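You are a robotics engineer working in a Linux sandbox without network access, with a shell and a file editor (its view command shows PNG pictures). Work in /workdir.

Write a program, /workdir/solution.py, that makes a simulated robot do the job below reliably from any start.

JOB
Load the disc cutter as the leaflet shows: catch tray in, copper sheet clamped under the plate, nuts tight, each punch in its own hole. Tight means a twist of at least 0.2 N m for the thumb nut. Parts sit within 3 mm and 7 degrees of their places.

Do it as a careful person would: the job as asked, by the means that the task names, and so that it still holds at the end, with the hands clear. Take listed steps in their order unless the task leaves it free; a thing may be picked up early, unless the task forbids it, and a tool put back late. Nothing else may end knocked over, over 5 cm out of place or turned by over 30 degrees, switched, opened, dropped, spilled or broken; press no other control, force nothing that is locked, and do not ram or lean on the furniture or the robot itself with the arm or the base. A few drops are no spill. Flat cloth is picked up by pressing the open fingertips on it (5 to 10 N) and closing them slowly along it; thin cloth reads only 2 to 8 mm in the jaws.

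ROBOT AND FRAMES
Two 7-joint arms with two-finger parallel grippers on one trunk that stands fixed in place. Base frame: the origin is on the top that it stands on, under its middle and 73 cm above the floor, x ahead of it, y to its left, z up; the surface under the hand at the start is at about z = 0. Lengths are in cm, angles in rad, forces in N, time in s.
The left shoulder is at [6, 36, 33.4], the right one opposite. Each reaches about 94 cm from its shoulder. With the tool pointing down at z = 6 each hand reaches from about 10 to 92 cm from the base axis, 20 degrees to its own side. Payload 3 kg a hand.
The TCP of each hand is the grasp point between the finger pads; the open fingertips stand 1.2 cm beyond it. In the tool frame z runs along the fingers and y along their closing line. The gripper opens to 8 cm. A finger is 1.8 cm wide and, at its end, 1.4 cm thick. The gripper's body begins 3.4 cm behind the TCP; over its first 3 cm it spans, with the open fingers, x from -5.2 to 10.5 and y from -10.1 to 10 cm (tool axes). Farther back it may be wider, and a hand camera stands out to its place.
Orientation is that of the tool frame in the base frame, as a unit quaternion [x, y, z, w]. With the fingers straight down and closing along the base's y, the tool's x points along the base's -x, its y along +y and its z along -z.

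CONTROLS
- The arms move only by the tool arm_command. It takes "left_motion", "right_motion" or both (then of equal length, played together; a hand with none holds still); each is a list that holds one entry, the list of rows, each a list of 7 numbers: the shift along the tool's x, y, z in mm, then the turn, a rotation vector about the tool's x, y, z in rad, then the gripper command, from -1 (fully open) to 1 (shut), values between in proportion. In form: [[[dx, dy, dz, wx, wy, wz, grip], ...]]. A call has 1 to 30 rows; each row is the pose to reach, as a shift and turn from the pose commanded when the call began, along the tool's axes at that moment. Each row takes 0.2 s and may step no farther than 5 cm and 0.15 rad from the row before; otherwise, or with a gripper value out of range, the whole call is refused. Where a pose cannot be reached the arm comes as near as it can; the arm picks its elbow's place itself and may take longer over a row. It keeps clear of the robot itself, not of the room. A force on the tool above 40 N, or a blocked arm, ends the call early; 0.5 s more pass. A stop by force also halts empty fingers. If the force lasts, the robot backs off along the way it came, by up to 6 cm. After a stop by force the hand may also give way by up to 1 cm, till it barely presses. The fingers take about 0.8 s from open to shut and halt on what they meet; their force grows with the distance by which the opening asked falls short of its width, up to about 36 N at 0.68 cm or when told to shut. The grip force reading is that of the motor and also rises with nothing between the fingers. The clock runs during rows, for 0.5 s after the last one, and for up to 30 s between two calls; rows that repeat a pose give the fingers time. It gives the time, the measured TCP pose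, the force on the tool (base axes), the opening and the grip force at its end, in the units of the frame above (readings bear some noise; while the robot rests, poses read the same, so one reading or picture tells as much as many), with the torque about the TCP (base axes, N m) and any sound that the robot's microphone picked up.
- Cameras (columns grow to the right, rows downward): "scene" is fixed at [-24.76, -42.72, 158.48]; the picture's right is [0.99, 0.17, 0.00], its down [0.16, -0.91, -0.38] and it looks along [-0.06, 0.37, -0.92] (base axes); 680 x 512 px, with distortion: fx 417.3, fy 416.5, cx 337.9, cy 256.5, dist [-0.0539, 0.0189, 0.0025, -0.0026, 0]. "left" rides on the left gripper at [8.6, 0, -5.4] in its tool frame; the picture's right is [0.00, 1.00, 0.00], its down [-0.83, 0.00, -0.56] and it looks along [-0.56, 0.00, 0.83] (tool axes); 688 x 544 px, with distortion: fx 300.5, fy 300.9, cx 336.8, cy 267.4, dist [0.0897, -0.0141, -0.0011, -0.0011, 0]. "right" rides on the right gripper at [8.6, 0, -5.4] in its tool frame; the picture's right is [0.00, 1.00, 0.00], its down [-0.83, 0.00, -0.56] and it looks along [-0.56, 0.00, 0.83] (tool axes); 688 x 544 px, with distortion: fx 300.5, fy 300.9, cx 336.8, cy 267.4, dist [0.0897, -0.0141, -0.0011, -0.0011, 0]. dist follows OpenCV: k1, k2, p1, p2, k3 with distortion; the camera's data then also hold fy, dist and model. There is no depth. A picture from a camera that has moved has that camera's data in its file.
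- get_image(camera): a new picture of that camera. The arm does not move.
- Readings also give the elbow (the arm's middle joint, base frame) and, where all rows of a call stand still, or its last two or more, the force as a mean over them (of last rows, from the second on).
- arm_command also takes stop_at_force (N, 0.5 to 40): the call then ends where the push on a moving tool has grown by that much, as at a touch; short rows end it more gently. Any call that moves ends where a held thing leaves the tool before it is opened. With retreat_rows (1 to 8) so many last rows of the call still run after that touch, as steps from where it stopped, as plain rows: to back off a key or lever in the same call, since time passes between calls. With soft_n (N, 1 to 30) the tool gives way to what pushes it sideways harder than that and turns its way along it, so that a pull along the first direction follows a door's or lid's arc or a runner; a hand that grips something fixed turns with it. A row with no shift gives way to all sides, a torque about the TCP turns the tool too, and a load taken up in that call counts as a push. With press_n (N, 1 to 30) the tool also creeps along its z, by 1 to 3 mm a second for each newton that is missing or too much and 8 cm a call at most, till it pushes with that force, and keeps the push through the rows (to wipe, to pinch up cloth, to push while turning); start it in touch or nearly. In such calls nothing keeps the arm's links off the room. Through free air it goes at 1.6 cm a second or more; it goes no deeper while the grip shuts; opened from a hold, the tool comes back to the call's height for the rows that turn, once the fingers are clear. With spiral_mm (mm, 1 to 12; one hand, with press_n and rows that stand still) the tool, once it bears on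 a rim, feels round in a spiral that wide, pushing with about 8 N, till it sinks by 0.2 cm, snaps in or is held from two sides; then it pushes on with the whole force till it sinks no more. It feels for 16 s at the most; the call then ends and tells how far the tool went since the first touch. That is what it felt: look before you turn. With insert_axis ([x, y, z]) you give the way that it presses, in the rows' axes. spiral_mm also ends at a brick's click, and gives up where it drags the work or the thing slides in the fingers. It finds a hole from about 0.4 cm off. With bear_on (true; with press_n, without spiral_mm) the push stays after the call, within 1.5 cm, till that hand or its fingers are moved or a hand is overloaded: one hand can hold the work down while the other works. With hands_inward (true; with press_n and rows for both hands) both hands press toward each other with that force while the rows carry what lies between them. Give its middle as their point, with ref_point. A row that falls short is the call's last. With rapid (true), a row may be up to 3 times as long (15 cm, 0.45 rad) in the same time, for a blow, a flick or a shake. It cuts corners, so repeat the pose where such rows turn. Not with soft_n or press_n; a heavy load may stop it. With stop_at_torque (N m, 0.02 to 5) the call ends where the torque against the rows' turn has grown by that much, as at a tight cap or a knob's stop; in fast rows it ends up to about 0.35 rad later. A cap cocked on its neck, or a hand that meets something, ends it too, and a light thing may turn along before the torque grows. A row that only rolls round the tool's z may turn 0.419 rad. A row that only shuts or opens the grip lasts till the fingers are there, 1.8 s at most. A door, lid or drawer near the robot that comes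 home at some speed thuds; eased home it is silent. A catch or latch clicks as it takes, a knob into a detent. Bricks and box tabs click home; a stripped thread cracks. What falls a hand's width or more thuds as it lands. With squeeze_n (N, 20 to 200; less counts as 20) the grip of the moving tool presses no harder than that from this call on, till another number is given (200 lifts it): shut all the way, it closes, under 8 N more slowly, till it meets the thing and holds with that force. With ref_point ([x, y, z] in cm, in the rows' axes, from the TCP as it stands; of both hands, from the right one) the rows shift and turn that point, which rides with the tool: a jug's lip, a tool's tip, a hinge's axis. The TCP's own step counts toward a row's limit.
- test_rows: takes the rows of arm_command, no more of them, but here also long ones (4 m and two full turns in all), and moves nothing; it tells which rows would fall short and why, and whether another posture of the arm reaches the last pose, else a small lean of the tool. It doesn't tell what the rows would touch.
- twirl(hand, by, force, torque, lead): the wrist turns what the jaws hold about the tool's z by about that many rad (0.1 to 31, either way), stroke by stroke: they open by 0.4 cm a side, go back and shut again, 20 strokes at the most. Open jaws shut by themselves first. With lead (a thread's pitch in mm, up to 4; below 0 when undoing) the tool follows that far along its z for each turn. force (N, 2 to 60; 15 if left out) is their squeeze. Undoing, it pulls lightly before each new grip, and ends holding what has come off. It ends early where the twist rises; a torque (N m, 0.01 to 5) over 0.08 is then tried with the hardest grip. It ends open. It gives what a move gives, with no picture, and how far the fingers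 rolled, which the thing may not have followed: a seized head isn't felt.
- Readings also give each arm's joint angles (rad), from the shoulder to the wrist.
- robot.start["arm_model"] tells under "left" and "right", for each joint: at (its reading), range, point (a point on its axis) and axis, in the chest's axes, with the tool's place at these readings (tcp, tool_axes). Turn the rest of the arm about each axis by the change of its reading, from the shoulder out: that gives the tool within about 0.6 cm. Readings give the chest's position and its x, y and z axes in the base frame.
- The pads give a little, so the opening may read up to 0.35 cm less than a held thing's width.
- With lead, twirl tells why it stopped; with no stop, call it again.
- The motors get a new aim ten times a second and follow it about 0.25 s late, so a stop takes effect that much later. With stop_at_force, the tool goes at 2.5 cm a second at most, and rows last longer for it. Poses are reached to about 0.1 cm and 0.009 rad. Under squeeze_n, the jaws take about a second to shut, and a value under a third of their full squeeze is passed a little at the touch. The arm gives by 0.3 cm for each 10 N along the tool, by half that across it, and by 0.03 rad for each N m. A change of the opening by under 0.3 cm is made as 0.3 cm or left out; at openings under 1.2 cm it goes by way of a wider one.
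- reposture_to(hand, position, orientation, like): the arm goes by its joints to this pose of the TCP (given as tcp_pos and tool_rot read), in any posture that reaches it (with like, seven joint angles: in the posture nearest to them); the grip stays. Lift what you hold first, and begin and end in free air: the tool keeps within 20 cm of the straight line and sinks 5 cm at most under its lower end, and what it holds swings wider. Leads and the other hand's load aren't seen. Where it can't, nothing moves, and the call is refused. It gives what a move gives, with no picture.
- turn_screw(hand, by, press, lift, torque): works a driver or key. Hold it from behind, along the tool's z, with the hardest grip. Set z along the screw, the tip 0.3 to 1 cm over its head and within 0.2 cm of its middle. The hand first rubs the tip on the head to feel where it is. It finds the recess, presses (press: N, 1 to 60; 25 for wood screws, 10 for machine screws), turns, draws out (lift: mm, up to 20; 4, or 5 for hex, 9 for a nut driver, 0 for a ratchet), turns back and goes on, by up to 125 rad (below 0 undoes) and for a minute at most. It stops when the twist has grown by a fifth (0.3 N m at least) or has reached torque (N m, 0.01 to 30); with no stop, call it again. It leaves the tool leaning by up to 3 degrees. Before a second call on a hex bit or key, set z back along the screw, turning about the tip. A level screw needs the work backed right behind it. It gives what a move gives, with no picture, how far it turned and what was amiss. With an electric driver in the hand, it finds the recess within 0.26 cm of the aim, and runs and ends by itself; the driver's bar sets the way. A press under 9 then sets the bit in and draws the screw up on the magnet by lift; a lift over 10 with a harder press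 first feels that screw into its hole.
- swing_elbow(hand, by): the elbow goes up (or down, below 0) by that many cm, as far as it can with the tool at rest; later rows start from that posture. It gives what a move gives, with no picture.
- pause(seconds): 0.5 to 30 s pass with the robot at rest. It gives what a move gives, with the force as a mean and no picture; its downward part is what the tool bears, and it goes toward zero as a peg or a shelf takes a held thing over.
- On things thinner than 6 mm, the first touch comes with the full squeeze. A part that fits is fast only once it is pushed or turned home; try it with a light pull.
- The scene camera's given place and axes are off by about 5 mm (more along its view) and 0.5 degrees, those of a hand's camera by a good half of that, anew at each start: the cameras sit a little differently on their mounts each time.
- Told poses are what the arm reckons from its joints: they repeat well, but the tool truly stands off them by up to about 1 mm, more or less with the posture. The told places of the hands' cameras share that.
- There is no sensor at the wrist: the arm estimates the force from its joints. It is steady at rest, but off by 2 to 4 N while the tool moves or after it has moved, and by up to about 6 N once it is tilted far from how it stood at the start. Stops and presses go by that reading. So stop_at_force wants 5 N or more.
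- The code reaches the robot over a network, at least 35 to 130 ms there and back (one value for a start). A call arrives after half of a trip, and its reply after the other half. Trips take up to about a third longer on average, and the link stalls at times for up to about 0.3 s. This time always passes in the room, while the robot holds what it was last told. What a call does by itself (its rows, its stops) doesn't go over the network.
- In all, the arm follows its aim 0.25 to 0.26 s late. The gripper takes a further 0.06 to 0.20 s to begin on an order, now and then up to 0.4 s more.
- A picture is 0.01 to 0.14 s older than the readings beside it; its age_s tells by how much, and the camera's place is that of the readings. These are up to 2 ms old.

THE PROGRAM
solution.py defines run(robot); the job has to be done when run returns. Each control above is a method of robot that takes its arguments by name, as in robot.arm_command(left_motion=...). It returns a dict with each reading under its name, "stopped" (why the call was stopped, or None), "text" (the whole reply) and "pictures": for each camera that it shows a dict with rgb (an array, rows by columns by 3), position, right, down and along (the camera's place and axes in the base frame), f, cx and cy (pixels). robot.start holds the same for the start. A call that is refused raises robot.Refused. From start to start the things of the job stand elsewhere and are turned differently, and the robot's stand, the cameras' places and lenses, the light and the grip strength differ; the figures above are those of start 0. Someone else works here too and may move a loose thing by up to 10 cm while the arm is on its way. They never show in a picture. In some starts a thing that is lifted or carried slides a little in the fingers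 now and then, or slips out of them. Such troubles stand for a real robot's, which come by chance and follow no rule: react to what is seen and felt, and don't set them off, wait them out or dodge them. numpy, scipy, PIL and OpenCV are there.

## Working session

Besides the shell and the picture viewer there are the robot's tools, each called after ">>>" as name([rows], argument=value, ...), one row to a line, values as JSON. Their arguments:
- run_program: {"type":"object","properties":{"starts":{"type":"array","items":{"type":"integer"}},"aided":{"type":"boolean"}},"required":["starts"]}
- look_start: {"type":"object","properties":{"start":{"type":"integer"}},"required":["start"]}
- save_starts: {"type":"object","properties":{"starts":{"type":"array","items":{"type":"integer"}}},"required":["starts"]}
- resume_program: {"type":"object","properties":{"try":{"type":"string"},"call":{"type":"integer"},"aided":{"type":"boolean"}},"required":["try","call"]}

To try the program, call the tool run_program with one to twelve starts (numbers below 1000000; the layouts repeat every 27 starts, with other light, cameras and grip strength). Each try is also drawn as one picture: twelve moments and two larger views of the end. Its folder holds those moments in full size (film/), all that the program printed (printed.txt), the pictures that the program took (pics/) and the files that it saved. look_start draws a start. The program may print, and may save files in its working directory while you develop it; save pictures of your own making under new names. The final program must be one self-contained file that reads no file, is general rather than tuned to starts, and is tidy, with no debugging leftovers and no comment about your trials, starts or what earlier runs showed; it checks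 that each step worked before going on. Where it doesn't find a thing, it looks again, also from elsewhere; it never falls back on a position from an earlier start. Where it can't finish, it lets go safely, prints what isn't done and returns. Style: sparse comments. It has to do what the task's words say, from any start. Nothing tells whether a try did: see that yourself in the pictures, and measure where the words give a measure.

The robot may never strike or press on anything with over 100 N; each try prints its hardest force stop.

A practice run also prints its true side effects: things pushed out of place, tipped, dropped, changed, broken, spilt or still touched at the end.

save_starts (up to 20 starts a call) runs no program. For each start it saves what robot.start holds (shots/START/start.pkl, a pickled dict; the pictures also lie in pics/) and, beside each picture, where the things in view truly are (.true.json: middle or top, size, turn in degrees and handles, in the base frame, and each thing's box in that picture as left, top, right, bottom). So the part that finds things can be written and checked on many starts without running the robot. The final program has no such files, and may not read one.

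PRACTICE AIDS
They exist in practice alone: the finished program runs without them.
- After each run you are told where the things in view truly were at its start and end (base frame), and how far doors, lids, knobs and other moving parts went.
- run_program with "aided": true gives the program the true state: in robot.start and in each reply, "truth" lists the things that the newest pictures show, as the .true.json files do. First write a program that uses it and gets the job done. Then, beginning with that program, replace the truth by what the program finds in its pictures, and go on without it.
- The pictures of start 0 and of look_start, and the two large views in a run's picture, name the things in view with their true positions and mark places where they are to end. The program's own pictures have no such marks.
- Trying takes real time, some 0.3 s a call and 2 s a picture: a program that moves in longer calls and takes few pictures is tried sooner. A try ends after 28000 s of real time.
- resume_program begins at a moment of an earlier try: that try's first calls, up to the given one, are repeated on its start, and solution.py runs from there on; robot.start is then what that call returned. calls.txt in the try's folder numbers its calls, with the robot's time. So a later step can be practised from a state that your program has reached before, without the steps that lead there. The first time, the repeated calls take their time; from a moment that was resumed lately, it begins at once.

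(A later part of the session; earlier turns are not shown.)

```bash
cd /workdir && cat src/h_moves.py
```

```text
# ---------------------------------------------------------------- choosing grips and moves

class Grip:
    """The tool's pose in a part's frame.

    The open jaws may come to another pose, the approach, and draw the part over as they shut. A grip that is
    askew serves only to set the part down again. With a relay, the other hand takes the part over by that grip.
    """

    def __init__(self, tool, width, cost=0.0, play=1.6, approach=None, squeeze=40, askew=False, relay=None):
        self.tool, self.width, self.cost, self.opening = tool, width, cost, min(width + play, 8)
        self.approach = tool if approach is None else approach
        self.squeeze, self.askew, self.relay = squeeze, askew, relay


def tool_at(point, yaw, lean, back=0.0, shift=0.0):
    return pose(point, tool_axes(yaw, lean)) @ pose((shift, 0, -back))


def lowest(lean):
    """The least height of the TCP over a surface."""
    return FINGERTIP * math.cos(math.radians(lean)) + 0.9 * abs(math.sin(math.radians(lean))) + 0.22


def tray_grips():
    by_tab = [Grip(tool_at((TAB_X, 0, lowest(lean) + rise), yaw, lean), 1.6, abs(lean) / 20 + 2 * rise + yaw / 600)
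              for yaw in (0, 180) for lean in (0, 15, -15, 30, -30) for rise in (0, 0.5)]
    return by_tab + [Grip(tool_at((0, y, lowest(0) + rise), yaw, 0), 6.6, 3 + 2 * rise, squeeze=20)
                     for y in (2.5, -2.5) for yaw in (90, -90) for rise in (0, 0.5)]


def sheet_grips():
    return [Grip(tool_at((0, y, lowest(lean) - 1.1 + rise), 90, lean), 5.4, abs(y) / 5 + abs(lean) / 15 + 3 * rise, squeeze=20)
            for y in (0, 2, -2, 4, -4) for lean in (0, 15, -15) for rise in (0, 0.35, 0.6)]


def plate_grips():
    """The plate is heavy, and would swing down in a grip far from its middle."""
    holds = [(0, 0)] + [(side * y, -side * lean) for side in (1, -1) for y, lean in ((1.2, 0), (1.2, 20), (2.4, 20))]
    sideways = [(0, 1.4)] + [(side * aside, 0.6 + 2 * aside) for side in (1, -1) for aside in (0.2, 0.45, 0.8, 1.2)]
    grips = []
    for (y, lean), yaw, rise, (aside, play), roll in itertools.product(holds, (90, -90), (0.03, 0.35), sideways, (0, 7, -7, 13, -13)):
        if not (roll and lean):
            tool = tool_at((0, y, lowest(lean) + rise - abs(roll) / 50), yaw, lean * yaw / 90)
            approach = pose(PLATE.middle, turn(Y, roll)) @ pose(aside * X - PLATE.middle) @ tool
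            cost = abs(y) + abs(lean) / 12 + 2 * rise + 0.3 * (aside != 0) + abs(aside) + (roll != 0) + abs(roll) / 10
            grips.append(Grip(tool, 4.2, cost, play + abs(roll) / 80, approach, askew=roll != 0))
    return grips


def nut_grips():
    return [Grip(tool_at((0, 0, 1.0), 0, lean, back, shift), 2 * NUT_RADIUS, abs(lean) / 20 + 3 * (back - 0.42) + 2 * abs(shift), play)
            for lean in (0, 15, -15, 30, -30, 45, -45, 60, 70)
            for back, shift, play in ((0.42, 0, 1.6), (0.7, 0, 1.0), (0.6, 0.45, 1.0), (0.6, -0.45, 1.0))]


def top_grips(size, yaw=0):
    return [Grip(tool_at((0, 0, z), yaw, lean), size, abs(lean) / 15 + 2 * (z - 4.3), play)
            for lean in (0, 15, -15, 30, -30) for z, play in ((4.3, 1.6), (4.8, 1.0))]


def relay_for(size, tool):
    """The grip by which the other hand can take a punch that is held at this pose, or None."""
    giver = [solid.placed(tool) for solid in hand_solids(size) + hand_solids(size + 1.4)]
    yaw = math.degrees(math.atan2(-tool[0, 1], tool[1, 1]))
    for grip in sorted(top_grips(size, yaw) + top_grips(size, yaw + 180), key=lambda grip: grip.cost):
        if gap(apply(grip.tool, np.concatenate([hand_points(grip.opening), finger_points(size)])), giver) > 0.55:
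            return grip
    return None


def punch_grips(size):
    grips = top_grips(size)
    for lean, z in itertools.product((-90, 90, -75, 75, -105, 105, -120), (1.45, 2.0, 1.0, 2.8, 3.7)):
        tool = tool_at((0, 0, z), 0, lean, max(0.1, lowest(90 - abs(lean)) - size / 2))
        cost, relay = 3 + abs(abs(lean) - 90) / 30 + abs(z - 1.8) / 2, relay_for(size, tool)
        grips.append(Grip(tool, size, cost, 1.2))
        if relay:
            grips.append(Grip(tool, size, cost + relay.cost, 1.2, relay=relay))
    return grips


@functools.cache
def grips_for(part):
    """The ways to hold a part, the safest first."""
    makers = {TRAY: tray_grips, SHEET: sheet_grips, PLATE: plate_grips, NUT: nut_grips}
    grips = punch_grips(part.size) if part.size else makers[part.shape]()
    grips = [grip for grip in grips if gap(apply(grip.approach, hand_points(grip.opening)), part.shape.blocks) > 0.1]
    return sorted(grips, key=lambda grip: grip.cost)


def likenesses(part, T, step=15):
    """The poses in which the part would lie just as it does at T."""
    if part.shape is NUT or part.size:
        if tilt_of(T) > 2:
            T = T @ pose(axes=turn(Z, math.degrees(math.atan2(T[2, 1], T[2, 0]))))
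        turns = np.arange(0, 360, step) if abs(T[2, 2]) > 0.9 else (0, 180, 15, -15, 165, 195)
    else:
        turns = (0, 180) if part.shape is SHEET else (0,)
    return [T @ pose(axes=turn(Z, angle)) for angle in turns]


def run_in(part, goal, final):
    """The part's poses on its way from above down to the goal."""
    if final and part.shape is TRAY:
        return [goal @ pose((x, 0, z)) for x, z in [(-TRAY_RUN, z) for z in (HOVER, 4, 2, 0.1)] + [(-3, 0.1), (0, 0.1)]]
    return [moved(goal, z * Z) for z in (HOVER, 4, 2, 0)]


class End:
    """One end of a move: the part's pose there, the posture above it, and the parts that are in the way."""

    def __init__(self, T, posture, cost, blockers, swept):
        self.T, self.posture, self.cost, self.blockers, self.swept = T, posture, cost, blockers, swept


class Move:
    def __init__(self, part, arm, grip, pick, place, goals, final):
        self.part, self.arm, self.grip, self.pick, self.place, self.goals, self.final = part, arm, grip, pick, place, goals, final
        self.cost = grip.cost + pick.cost + place.cost
        self.blockers = place.blockers + pick.blockers


class Chooser:
    """Decides which hand takes which part where, and by which grip."""

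    def __init__(self, bench, arms):
        self.bench, self.arms, self.barred = bench, arms, []

    def loose(self, part):
        return [other for other in self.bench.parts if other is not part and other.T is not None and not other.done]

    def planner(self, arm, part):
        """One that knows only what can't be moved out of the way."""
        return Planner(arm, arm.other, REST, self.bench, [part] + self.loose(part))

    def way_out(self, part, T):
        """The part's poses as it is taken from its place."""
        inside = inverse(self.bench.cutter.T) @ T
        if part.shape is TRAY and -TRAY_RUN < inside[0, 3] < 1 and abs(inside[1, 3]) < 1 and inside[2, 3] < 2:
            T = moved(T, -(TRAY_RUN + inside[0, 3]) * self.bench.cutter.T[:3, 0])
            return [moved(T, z * Z) for z in (0.05, 2, 4, HOVER)]
        return [moved(T, z * Z) for z in (0.8, 2, 4, HOVER)]

    def best_end(self, arm, part, grip, poses, paths, widths, margin, costs, fixed):
        """The cheapest of the tool's paths, one for each pose; it carries the part where the width is None."""
        loose, planner = self.loose(part), self.planner(arm, part)
        widths, carries = [grip.width if w is None else w for w in widths], [w is None for w in widths]
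        paths, deepest = np.array(paths), len(widths) // 2
        alive = np.flatnonzero(paths[:, deepest, 2, 2] < -0.15)
        costs = costs + 3 * ramp(np.linalg.norm(paths[:, deepest, :2, 3] - arm.chain.shoulder[:2], axis=1), 60, 85)
        for tool in (tool for hand, tool in self.barred if hand is arm):
            alive = [i for i in alive if not all(np.less(apart(paths[i, 0], tool), (2, 12)))]
            costs += 1.5 * (np.linalg.norm(paths[:, 0, :3, 3] - tool[:3, 3], axis=1) < 6)
        alive, room = np.array(alive, int), np.full(len(paths), 7.0)
        for k in sorted(range(len(widths)), key=lambda k: abs(k - deepest)):
            room[alive] = np.minimum(room[alive], planner.hand_room(paths[alive, k], widths[k]))
            alive = alive[room[alive] > 0]
            if not len(alive):
                return None
        paths, room = paths[alive], room[alive]
        load = carried(paths[:, carries] @ inverse(grip.tool), part.shape.points).reshape(len(paths), -1, 3)
        blocked = np.zeros((len(paths), len(loose)), bool)
        for i, other in enumerate(loose):
            if gap(paths[:, deepest, :3, 3], other.solids(), 12.0) < 2:
                beside = np.min([room_beside(paths[:, k], w, other.solids()) for k, w in enumerate(widths)], 0) - 0.1
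                blocked[:, i] = (beside < 0) | (gap(load, other.solids()) < margin)
                room = np.where(blocked[:, i], room, np.minimum(room, beside))
        cost = 3 * ramp(room, 1.0, 0) ** 2 + 5 * blocked.sum(1) + costs[alive]
        usable = ~blocked[:, [other in fixed for other in loose]].any(1)
        order = [i for i in np.argsort(cost) if usable[i]]
        for batch in (order[:30], order[30:150]):
            if batch:
                postures, worth = planner.postures(paths[batch][:, sorted({0, deepest - 1, deepest, len(widths) - 1})])
                total = np.where(worth > 0, cost[batch] + 1.5 * (1 - worth) + 0.1 * np.abs(postures[:, 6] - arm.chain.middle[6]), np.inf)
                if np.isfinite(total.min()):
                    i = batch[total.argmin()]
                    swept = np.concatenate([carried(paths[i], hand_points(grip.opening)[::3]).reshape(-1, 3), load[i]])
                    blockers = [other for other, hit in zip(loose, blocked[i]) if hit]
                    return End(poses[alive[i]], postures[total.argmin()], total.min(), blockers, swept)
        return None

    def pick_end(self, arm, part, grip, fixed):
        poses = likenesses(part, part.T)
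        paths = [[T @ grip.approach @ pose(-back * Z) for back in (HOVER, 4.5, 3, 1.5, 0)]
                 + [lifted @ grip.approach for lifted in self.way_out(part, T)] for T in poses]
        return self.best_end(arm, part, grip, poses, paths, [grip.opening] * 5 + [None] * 4, -0.3, 0, fixed)

    def place_end(self, arm, part, grip, goals, final, fixed):
        rated = [(T, cost) for goal, cost in goals for T in likenesses(part, goal, 15 if final else 30)]
        if not rated:
            return None
        if not (final or part.size or part.shape is SHEET):
            drop = np.clip(0.2 - apply(grip.tool, finger_points(grip.width))[:, 2].min(), 0, 0.8)
            rated = [(moved(T, drop * Z), cost) for T, cost in rated]
        paths = [[step @ grip.tool for step in run_in(part, T, final)] for T, _ in rated]
        paths = [path + [path[-1] @ pose(-back * Z) for back in (0, 2.5, HOVER)] for path in paths]
        widths = [None] * (len(paths[0]) - 3) + [min(grip.width + 1.0, 8)] * 3
        poses, costs = map(np.array, zip(*rated))
        if final and part.size:
            seated = [solid for other in self.bench.punches if other.done for solid in other.solids()]
            costs = costs + [2 * hidden(T[None, :3, 3] + 2 * Z, apply(T @ grip.tool, CAMERA) + 2 * Z, seated)[0] for T in poses]
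        return self.best_end(arm, part, grip, poses, paths, widths, 0.6, costs, fixed)

    def fitting(self, part, grips):
        """Those of the grips for which a hand has room where the part lies."""
        poses, planner = np.array(likenesses(part, part.T)), self.planner(self.arms[0], part)
        size = max(1, 60 // len(poses))
        for batch in (grips[i:i + size] for i in range(0, len(grips), size)):
            tools = np.concatenate([poses @ grip.approach for grip in batch])
            room = planner.hand_room(tools, np.repeat([grip.opening for grip in batch], len(poses)))
            yield from itertools.compress(batch, ((room > 0) & (tools[:, 2, 2] < -0.15)).reshape(len(batch), -1).any(1))

    def best_move(self, part, goals, final, fixed):
        @functools.cache
        def place_end(arm, grip):
            return self.place_end(arm, part, grip, goals, final, fixed if final else self.bench.parts)

        if not goals or final and part.shape is PLATE and tilt_of(part.T) > 3:
            return None
        best = None
        for grip in self.fitting(part, [grip for grip in grips_for(part) if not (final and grip.askew)]):
            if best and best.cost < grip.cost + 1.0 + 0.6 * (best.cost - best.grip.cost):
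                break
            for arm in self.arms:
                pick = self.pick_end(arm, part, grip, fixed)
                if pick and (best is None or grip.cost + pick.cost < best.cost - 0.2):
                    place = place_end(arm.other, grip.relay) if grip.relay else place_end(arm, grip)
                    move = place and Move(part, arm, grip, pick, place, goals, final)
                    if move and (best is None or move.cost < best.cost):
                        best = move if not grip.relay or self.meeting(arm, part, grip, grip.relay) else best
        return best

    def meeting(self, giver, part, grip, relay):
        """Postures of both arms for passing a part in the air, or None."""
        poses = np.array([pose((x, 0, 27), turn(Z, yaw) @ turn(X, giver.side * tilt)) for yaw in (0, 25, -25, 50, -50, 75, -75)
                          for tilt in (45, 25, 65) for x in (36, 30)])
        side = -unit(grip.tool[:3, 2] * [1, 1, 0])
        poses = poses @ pose(axes=turn(Z, giver.side * 90 - math.degrees(math.atan2(side[1], side[0]))))
        giving = np.stack([poses @ grip.tool, poses @ grip.tool @ pose(-HOVER * Z)], 1)
        taking = np.stack([poses @ relay.tool @ pose(-HOVER * Z), poses @ relay.tool], 1)
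        first_, worth = self.planner(giver, part).postures(giving)
        worth = np.minimum(worth, self.planner(giver.other, part).postures(taking)[1])
        for i in np.argsort(-worth.round(1), kind='stable')[:(worth > 0).sum()]:
            second, free = Planner(giver.other, giver, first_[i], self.bench, [part]).postures(taking[i:i + 1])
            if free[0] > 0:
                return first_[i], second[0]
        return None

    def flat_places(self, part, attitudes):
        """Free places on the board and the bench top, each as its cost and the part's pose."""
        bench = self.bench
        taken = bench.things(part) + bench.room() + bench.trunk + bench.supports()[2:]
        if not bench.tray.done and part is not bench.tray:
            taken.append(Solid(bench.cutter.T, (-13, -7, 0), (0, 7, 9)))
        grid = np.stack(np.meshgrid(np.arange(-23, 30, 1.5), np.arange(-36, 41, 1.5), 0), -1).reshape(-1, 3)
        grid = apply(bench.board, grid) * [1, 1, 0]
        reach = np.linalg.norm(grid[:, None] - [arm.chain.shoulder * [1, 1, 0] for arm in self.arms], axis=2)
        awkward = np.maximum(np.abs(reach - 48) - 12, 0).min(1) / 4 + np.linalg.norm(grid - bench.cutter.T[:3, 3], axis=1) / 40
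        for axes in attitudes:
            T = pose(axes=bench.board[:3, :3] @ axes) @ pose(-part.shape.middle)
            T = moved(T, -apply(T, part.shape.points)[:, 2].min() * Z)
            points = apply(T, part.shape.points)
            points = points[::max(1, len(points) // 50)]
            wider = (points + 0.9 * unit(points * [1, 1, 0])) * [1, 1, 0]
            board = BOARD.solids(bench.board)[0].distance(grid[:, None] + wider + 0.4 * Z)
            ground = np.where(board.max(1) < 0, BOARD_TOP, np.where(board.min(1) > 0, 0, np.nan))
            flat = np.flatnonzero(np.isfinite(ground))
            places = grid[flat] + ground[flat, None] * Z
            room = gap(places[:, None] + points, taken)
            for i in np.flatnonzero(room > 1.5):
                yield awkward[flat[i]] + 3 * ramp(room[i], 7, 1.5), moved(T, places[i])

    def spots(self, part, lying=False, needed=NOTHING, count=12):
        """Places to set the part down, clear of the needed room, with their costs."""
        if part.shape is SHEET:
            return [] if part.home is None else [(part.home, 0)]
        attitudes = headings(90, axes=turn(Y, 90)) if lying else [np.eye(3)] if part.size or part.shape is NUT else headings(90)
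        found = list(self.flat_places(part, attitudes))
        if part.shape is PLATE:
            found += [(0, self.bench.board @ pose(BATTEN_TOP, axes)) for axes in headings(180)]
        kept = []
        for cost, T in sorted(found, key=first):
            fresh = all(apart(T, other)[0] > 4 or apart(T, other)[1] > 20 for other, _ in kept)
            if fresh and np.linalg.norm(T[:2, 3] - part.T[:2, 3]) + apart(T, part.T)[1] / 10 > 2 and gap(needed, part.shape.solids(T)) > 1.5:
                kept.append((T, cost))
                if len(kept) == count:
                    break
        return kept

    def springboards(self, part, spots, fixed):
        """The first few spots from which the part can go to its seat, with the cost of that added."""
        origin, good = part.T, []
        for T, cost in spots:
            part.T = T
            move = self.best_move(part, self.seats(part), True, fixed)
            good += [(T, cost + move.cost)] if move else []
            if len(good) == 5:
                break
        part.T = origin
        return good

    def aside(self, part, final, fixed, needed):
        """A move that sets the part down elsewhere: upright, or a punch lying where it is easier to take."""
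        for lying in (False, True)[:1 + bool(part.size and tilt_of(part.T) > 45)]:
            spots = self.spots(part, lying, needed, 24 if lying else 12)
            move = self.best_move(part, spots, False, fixed)
            if move and (final or lying):
                move = self.best_move(part, self.springboards(part, spots, fixed), False, fixed)
            if move:
                return move
        return None

    def seats(self, part):
        rise = (STUD_TOP - NUT_DROP - PLATE_TOP) * (part.shape is NUT)
        return [(moved(T, rise * Z), 0) for T in self.bench.seats(part)]

    def next_move(self, part, final=True, fixed=(), needed=NOTHING):
        """What to do now to get the part to its seat, or out of the way; None if nothing helps."""
        fixed = list(fixed)
        while True:
            move = final and self.best_move(part, self.seats(part), True, fixed) or self.aside(part, final, fixed, needed)
            if not move or not move.blockers:
                return move
            swept = np.concatenate([needed, move.pick.swept, move.place.swept])
            clearing = self.next_move(move.blockers[0], False, fixed + [part], swept)
            if clearing:
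                return clearing
            fixed.append(move.blockers[0])
```

```bash
cd /workdir && cat src/i_job.py
```

```text
# ---------------------------------------------------------------- the job

OVERVIEWS = (((37, -2, 33), 0, 20), ((30, 8, 36), 0, 15), ((40, -18, 36), 20, 15))
SURVEY = (((2, 26, 30), 0, 20), ((14, 25, 30), 0, 8), ((-6, 9, 30), 180, 12), ((-8, -6, 26), 90, 5),
          ((3, 0, 15), 0, 0), ((0, 1, 15), 90, 0), ((-3, 0, 15), 180, 0))
SEARCH = (((0, 12, 22), 0, 5), ((20, 30, 32), -30, 0), ((-14, 0, 24), 135, 5), ((4, 30, 24), 150, 10), ((6, 2, 22), 45, 10))
ENTRY = {TRAY: 2.0, SHEET: STUD_TOP - DIE_TOP, PLATE: STUD_TOP - SHEET_TOP, NUT: NUT_DROP}
THREAD_PITCH, SNUG, TIGHT = 1.25, 0.08, 0.3


class Job:
    def __init__(self, robot):
        self.link = Link(robot)
        self.left, self.right = arms = [Arm(self.link, name) for name in HANDS]
        self.left.other, self.right.other = self.right, self.left
        self.bench = Bench(trunk_of(arms))
        self.chooser = Chooser(self.bench, arms[::-1])
        self.arm, self.held, self.grip, self.origin = self.right, None, None, None

    # ---- moving and looking

    def planner(self, arm):
        return Planner(arm, arm.other, arm.other.joints, self.bench, [self.held])

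    def park(self, arm):
        """Take the arm out of the way; at a pinch it is left to the robot to keep clear of itself."""
        planner = self.planner(arm)
        if np.abs(arm.joints - REST).max() > 0.05 and not planner.travel(REST):
            planner.other, planner.trunk = [], []
            if not planner.travel(REST):
                raise Trouble(f'the {arm.name} arm found no way back')

    def go(self, arm, posture):
        self.park(arm.other)
        self.arm = arm
        return self.planner(arm).travel(posture)

    def view_from(self, tools, *arms):
        """A list with the view from the first of these tool poses that an arm gets to, or an empty one."""
        for arm in arms or (self.arm, self.arm.other):
            for posture in Planner(arm, arm.other, REST, self.bench).lookouts(tools)[:3]:
                if self.go(arm, posture):
                    arm.jaws(8)
                    return [arm.look()]
        return []

    def tour(self, stations):
        views = []
        for arm in (self.arm, self.arm.other):
            for (x, y, z), yaw, lean in stations:
                tools = [self.bench.board @ pose((x + dx, arm.side * (y - dy), z + dz), tool_axes(-arm.side * yaw, lean))
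                         for dx, dy, dz in ((0, 0, 0), (0, 0, 3), (3, 3, 3), (-4, 3, 3), (6, 6, 3), (10, 6, 3))]
                views += self.view_from(tools, arm)
        return views

    def close_views(self, part):
        """Views of a part from two sides; those of a lying punch face its ends."""
        along = math.degrees(math.atan2(part.T[1, 2], part.T[0, 2])) if tilt_of(part.T) > 10 else 0
        views = []
        for direction in (0, 180) if part.size and tilt_of(part.T) > 45 else (45, 135):
            views += self.view_from([pose(part.middle, tool_axes(along + direction + off, lean)) @ pose(-back * Z)
                                     for off in (0, 30, -30, 60, -60, 180) for lean in (-12, 8) for back in (10, 14)])
        return views

    def first_look(self):
        for arm in (self.left, self.right):
            arm.move(moved(arm.tool, max(1, 37 - arm.tool[2, 3]) * Z), pace=3)
        views = []
        for place, yaw, lean in OVERVIEWS:
            views += self.view_from([pose(place, tool_axes(yaw, lean))], self.right)
            if views and self.bench.find_board(views):
                return views
        raise Trouble('the work board was not found')

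    def survey(self):
        """Find everything that is not in its seat."""
        bench = self.bench
        views = (self.first_look() if bench.board is None else []) + self.tour(SURVEY)
        if not bench.find_cutter(views):
            views += self.tour(SEARCH)
            if not bench.find_cutter(views):
                raise Trouble('the cutter was not found')
        for lens in (self.left.lens, self.right.lens):
            if not lens.mount.any():
                fit(CUTTER, bench.cutter.T, [view for view in views if view.lens is lens], LEVEL, (12, 8, 5, 3, 2, 2), lens=lens)
        bench.track_cutter(views, LEVEL)
        bench.board = fit(BOARD, bench.board, views, LEVEL, (5, 3))
        bench.find_surroundings(views)
        near = nearest_views(views, bench.cutter.middle)
        for part in bench.parts:
            if part.T is not None and not part.done and not (part.tried and bench.take_as_seated(part, near)):
                part.T = None
        if bench.plate.done and not bench.sheet.done:
            bench.plate.done = bench.plate.tried = False
            bench.sheet.T, bench.sheet.score = bench.seats(bench.sheet)[0], 1.0
        bench.find_parts(views)
        if any(part.T is None for part in bench.parts):
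            views += self.tour(SEARCH)
            bench.find_parts(views)
        doubtful = [part for part in bench.parts if part.T is not None and not part.done
                    and (part.score < 0.5 or tilt_of(part.T) > (1 if part.size or part.shape is NUT else 20))]
        for part in doubtful:
            views += self.close_views(part)
        for part in doubtful:
            part.T = None
        if doubtful:
            bench.find_parts(views)
        if bench.sheet.home is None:
            bench.sheet.home = bench.sheet.T

    # ---- taking and putting

    def hold(self, T):
        """Note the pose that the held part has now."""
        self.held.T = T
        self.grip.tool = inverse(T) @ self.arm.tool
        self.arm.load = apply(inverse(self.grip.tool), self.held.shape.points[::2])

    def reach_for(self, arm, part, grip, end):
        """Bring the open jaws around the part."""
        bench, hover = self.bench, end.T @ grip.approach @ pose(-HOVER * Z)
        if not (self.go(arm, end.posture) and arm.reaches(end.T @ grip.approach)):
            self.chooser.barred.append((arm, hover))
            return False
        arm.jaws(grip.opening)
        part.T, views = end.T, []
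        for _ in range(2):
            views.append(arm.look())
            if not bench.track(part, views):
                raise Trouble(f'the {part.name} is not where it was')
            if len(views) == 1 and apart(part.T, end.T)[0] > 0.8:
                return False
            tool = part.T @ grip.approach
            if apart(tool, arm.tool)[0] > 0.07 and not arm.ease(*[tool @ pose(-4 * Z), tool][len(views) - 1:]):
                self.chooser.barred.append((arm, hover))
                raise Trouble(f'the fingers did not get around the {part.name}')
        return True

    def take(self, move):
        arm, part, grip = move.arm, move.part, copy.copy(move.grip)
        if not self.reach_for(arm, part, grip, move.pick):
            return False
        arm.jaws(0, squeeze_n=grip.squeeze)
        if part.size:
            same = min(self.bench.punches, key=lambda punch: abs(punch.size - 0.04 - arm.width))
            if arm.width > 0.7 and not same.done:
                part.T, same.T = same.T, part.T
                part, grip.width = same, same.size
        if abs(arm.width - grip.width + 0.05) > 0.25:
            raise Trouble(f'the jaws did not shut properly on the {part.name}')
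        gripped = inverse(arm.tool) @ part.T @ grip.tool
        squared = pose(gripped[:3, 3] * [1, 0, 1], swing_onto(gripped[:3, 1], Y) @ gripped[:3, :3])
        grip.askew |= part.shape is PLATE and tilt_of(part.T) > 3
        self.held, self.grip, self.origin, part.tried = part, grip, part.T, False
        self.hold(arm.tool @ squared @ inverse(grip.tool))
        way = [T @ self.grip.tool for T in self.chooser.way_out(part, part.T)]
        if not arm.ease(way[0], way[-1], force=18):
            raise Trouble(f'the {part.name} did not come free')
        return True

    def sight(self, final):
        """Measure how the part sits in the fingers, and where the cutter is."""
        arm, part, bench = self.arm, self.held, self.bench
        views = [arm.look()]
        if arm.width < self.grip.width - 0.5:
            raise Trouble(f'the {part.name} is no longer in the fingers')
        self.hold(arm.tool @ inverse(self.grip.tool))
        others = bench.screens(part)
        if not self.grip.askew and agreement(part.shape, part.T, views, others)[1] > 20:
            fits = [fit(part.shape, part.T, views, (0.06, 0.03, 0.04, 0.3, 1.5, 0.3), (4, 3, 2), others, arm.tool)]
            for shift, tilt in ((0 * X, 0), (0.7 * X, 0), (-0.7 * X, 0), (0.7 * Z, 0), (0 * X, 15), (0 * X, -15)):
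                slid = arm.tool @ pose(shift, turn(Y, tilt)) @ inverse(self.grip.tool)
                fits.append(fit(part.shape, slid, views, (0.8, 0.04, 0.8, 0.5, 15, 0.5), HOMING, others, arm.tool))
            share, count = np.array([agreement(part.shape, T, views, others) for T in fits]).T
            scores = share * np.minimum(count / max(0.8 * count[0], 20), 1) - 0.1 * (np.arange(len(fits)) > 0)
            if scores.max() < 0.25:
                raise Trouble(f'the {part.name} does not show in the fingers')
            self.hold(fits[scores.argmax()])
        if final and not bench.track_cutter(views):
            raise Trouble('the cutter is not where it was')

    def hand_over(self):
        """Pass a punch that was taken lying to the other hand, which takes it by its top."""
        giver, taker, part = self.arm, self.arm.other, self.held
        self.sight(False)
        relay = relay_for(part.size, self.grip.tool)
        postures = relay and self.chooser.meeting(giver, part, self.grip, relay)
        if not (postures and self.go(giver, postures[0])):
            raise Trouble('the hands could not be brought together')
        self.sight(False)
        taker.jaws(relay.opening)
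        hover = part.T @ relay.tool @ pose(-HOVER * Z)
        there = self.planner(taker).travel(postures[1]) and taker.ease(hover) and taker.ease(part.T @ relay.tool, pace=0.3)
        if there:
            taker.jaws(0, squeeze_n=relay.squeeze)
        if not there or abs(taker.width - part.size) > 0.25:
            taker.jaws(relay.opening)
            if apart(taker.tool, hover)[0] < HOVER + 1:
                taker.ease(hover, force=12)
            raise Trouble(f'the {part.name} could not be passed on')
        self.arm, self.grip, giver.load = taker, relay, NOTHING
        self.hold(part.T)
        giver.jaws(part.size + 1.2)
        giver.ease(giver.tool @ pose(-HOVER * Z), force=12)

    def lower(self, goal, final):
        """Bring the part down from just above the goal; True if it got there."""
        arm, part = self.arm, self.held
        tool = goal @ self.grip.tool

        def short():
            return arm.tool[2, 3] - tool[2, 3]

        if final and part is self.bench.tray:
            front, _, home = (T @ self.grip.tool for T in run_in(part, goal, final)[-3:])
            if arm.ease(front, pace=0.15) and (arm.ease(home, pace=0.25) or apart(arm.tool, home)[0] < 0.4):
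                return True
            arm.ease(front, force=12)
            return False
        if part is self.bench.sheet:
            return arm.ease(moved(tool, -0.02 * Z), pace=0.12, force=7)
        if arm.ease(moved(tool, -0.7 * Z), pace=0.12, force=7):
            return False
        if final and short() > 0.35:
            arm.wait(3, press_n=10, spiral_mm=3, insert_axis=(-arm.tool[2, :3]).tolist())
        return short() < (0.9 if self.grip.askew else 0.45)

    def put(self, end, goals, final):
        """Set the held part down at the end that was planned, or at another goal if it has slid."""
        arm, part, bench = self.arm, self.held, self.bench
        entry = (ENTRY.get(part.shape, PLATE_TOP - SHEET_TOP) if final else 0.6) + 0.6
        planned, failures = self.grip.tool, 0
        self.sight(False)
        for _ in range(10):
            if end is None or not all(np.less(apart(planned, self.grip.tool), (0.3, 5))):
                goals = self.chooser.seats(part) if final else goals
                end, planned = self.chooser.place_end(arm, part, self.grip, goals, final, bench.parts), self.grip.tool
                if end is None:
                    break
            if not self.go(arm, end.posture):
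                break
            frame = inverse(bench.cutter.T)
            for look in range(4):
                self.sight(final)
                goal = bench.cutter.T @ frame @ end.T
                above = run_in(part, goal, final)[0] @ pose((entry - HOVER) * Z) @ self.grip.tool
                correction = apart(arm.tool, above)
                steady = all(np.less(apart(planned, self.grip.tool), (0.3, 5)))
                if not steady or not arm.ease(above) or look and correction[0] < 0.2 and correction[1] < 1.5:
                    break
            end.T = goal
            if steady and apart(arm.tool, above)[0] < 0.2 and self.lower(goal, final):
                return self.release()
            arm.ease(run_in(part, goal, final)[0] @ planned, force=15)
            failures += steady
            if failures == 3:
                break
        raise Trouble(f'the {part.name} could not be set down where it should go')

    def release(self):
        arm, part = self.arm, self.held
        part.T = arm.tool @ inverse(self.grip.tool)
        self.held, arm.load = None, NOTHING
        arm.jaws(min(self.grip.width + 1.0, 8))
        arm.ease(arm.tool @ pose(-HOVER * Z), force=12)

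    def inspect(self):
        """A view of the whole cutter from its front."""
        bench = self.bench
        tools = [bench.cutter.T @ pose((x, y, z), tool_axes(yaw, 0))
                 for yaw in (0, 25, -25, 180) for x, y, z in ((2, 0, 16), (2, -4, 16), (5, -6, 18))]
        views = self.view_from(tools)
        if not views or not bench.track_cutter(views):
            raise Trouble('the cutter could not be checked')
        return views

    def confirm(self, part):
        """Check that the part is in its seat, and that those beside it have not been shifted."""
        bench, views = self.bench, self.inspect()
        if not bench.take_as_seated(part, views):
            raise Trouble(f'the {part.name} is not properly in its place')
        for other in [bench.sheet] if part is bench.plate else bench.punches if part.size else []:
            if other.done and other is not part and not bench.check_seat(other, views):
                other.done = False
                raise Trouble(f'the {other.name} has shifted')

    def carry_out(self, move):
        if not self.take(move):
            return
        part = self.held
        part.tried = move.final
        if move.grip.relay:
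            self.hand_over()
        self.put(move.place if part is move.part or not move.final else None, move.goals, move.final)
        if move.final:
            return self.confirm(part)
        part.T = self.bench.levelled(part, part.T)
        if not self.bench.track(part, [self.arm.look()]):
            raise Trouble(f'the {part.name} did not stay where it was put')

    # ---- the nuts

    def twirl(self, by, torque, squeeze=40):
        """Turn the nut between the fingers; True if it took the torque."""
        arm = self.arm
        reply = self.link.call('twirl', hand=arm.name, by=by, force=squeeze, torque=torque, lead=math.copysign(THREAD_PITCH, by))
        arm.opening = arm.width
        return 'twist' in (reply['stopped'] or '')

    def rise_of(self, nut):
        """Look how high a nut stands over the plate."""
        bench, views = self.bench, [self.arm.look()]
        if not (bench.track_cutter(views) and bench.check_seat(nut, views)):
            nut.done, nut.twist = False, 0
            raise Trouble('a nut is not on its stud')
        return max(nut.T[2, 3] - bench.seats(nut)[0][2, 3], 0)

    def screw(self, nut, torque):
        """Turn a nut down its stud till it takes this torque or the fingers slip. One that is only snug is eased again."""
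        bench, grip = self.bench, Grip(pose(1.6 * Z, tool_axes(0)), 2 * NUT_RADIUS, play=1.4)
        ends = [(self.chooser.pick_end(arm, nut, grip, bench.parts), arm) for arm in (self.right, self.left)]
        end, arm = min((e for e in ends if e[0]), key=lambda e: e[0].cost + (e[1] is self.left), default=(None, None))
        if end is None or not self.go(arm, end.posture):
            raise Trouble('no hand gets to a nut on its stud')
        arm.jaws(grip.opening, squeeze_n=200)
        rise = self.rise_of(nut)
        seat = min(bench.seats(nut), key=lambda T: apart(T, nut.T)[0])
        if not arm.ease(pose(seat[:3, 3] + max(rise + 1.6, 1.8) * Z, end.T[:3, :3] @ grip.tool[:3, :3])):
            raise Trouble('the fingers did not get around a nut')
        for _ in range(1 + math.ceil((rise + 0.1) / 0.3)):
            if self.twirl(25, torque, 40 if torque == TIGHT else 15):
                break
            if arm.tool[2, 3] < seat[2, 3] + 1.6:
                arm.ease(moved(arm.tool, (seat[2, 3] + 1.9 - arm.tool[2, 3]) * Z))
        if torque < TIGHT:
            self.twirl(-3, TIGHT)
        arm.jaws(grip.opening)
        arm.ease(arm.tool @ pose(-HOVER * Z), force=12)
        if self.rise_of(nut) > 0.25:
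            raise Trouble('a nut did not screw down')
        nut.twist = torque

    def tighten(self):
        """Both nuts go down before either is tight, or the plate would tip up about the sheet's end."""
        one, two = self.bench.nuts
        for nut, torque in ((two, SNUG), (one, TIGHT), (two, TIGHT)):
            if nut.twist < torque:
                self.screw(nut, torque)

    # ---- the whole

    def step(self):
        """Do the next thing that is needed; False when all is done."""
        bench = self.bench
        for stage in ([bench.tray], [bench.sheet], [bench.plate], bench.nuts, bench.punches):
            waiting = [part for part in stage if not part.done]
            if waiting:
                known = [part for part in waiting if part.T is not None]
                moves = (self.chooser.next_move(part) for part in known)
                move = next((move for move in moves if move), None)
                if move is None:
                    self.chooser.barred.clear()
                    raise Trouble(f'the {waiting[0].name} ' + ('cannot be taken' if known else 'was not found'))
                self.carry_out(move)
                return True
            if stage is bench.nuts and any(nut.twist < TIGHT for nut in stage):
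                self.tighten()
                return True
        return False

    def clear_hands(self):
        """Put down what is held, open the jaws and rise."""
        arm, part = self.arm, self.held
        if part and arm.width > self.grip.width - 0.5:
            try:
                part.tried = False
                arm.ease(moved(arm.tool, 2 * Z), force=15)
                spots = self.chooser.spots(part, lying=bool(part.size) and abs(self.grip.tool[2, 2]) < 0.6)
                self.put(None, spots + [(self.bench.levelled(part, self.origin), 1)], False)
            except Trouble:
                if arm.width > self.grip.width - 0.5:
                    arm.ease(moved(arm.tool, (1.4 - arm.tool[2, 3]) * Z), pace=0.2, force=6)
        self.held, arm.load = None, NOTHING
        if arm.opening == 0:
            arm.jaws(min(arm.width + 1.2, 8))
        if arm.tool[2, 3] < 14:
            back = arm.tool @ pose(-4 * Z)
            arm.ease(back, moved(back, max(14 - back[2, 3], 1) * Z), force=12)

    def undone(self):
        names = [part.name for part in self.bench.parts if not part.done]
        return [f'{name} not in place' for name in names] + ['nuts not tight'] * any(nut.twist < TIGHT for nut in self.bench.nuts)

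    def work(self):
        troubles, known = [], False
        for _ in range(70):
            try:
                if not known:
                    self.clear_hands()
                    self.survey()
                    known = True
                if not self.step():
                    break
            except Trouble as trouble:
                print(f'Trouble: {trouble}.')
                troubles, known = troubles + [str(trouble)], False
                if len(troubles) > 12 or troubles.count(troubles[-1]) > 3:
                    break


def run(robot):
    job = Job(robot)
    job.work()
    try:
        job.clear_hands()
        job.park(job.arm)
    except Trouble as trouble:
        print(f'While leaving: {trouble}.')
    print('Not done: ' + ', '.join(job.undone()) + '.' if job.undone() else 'The disc cutter is loaded.')
```

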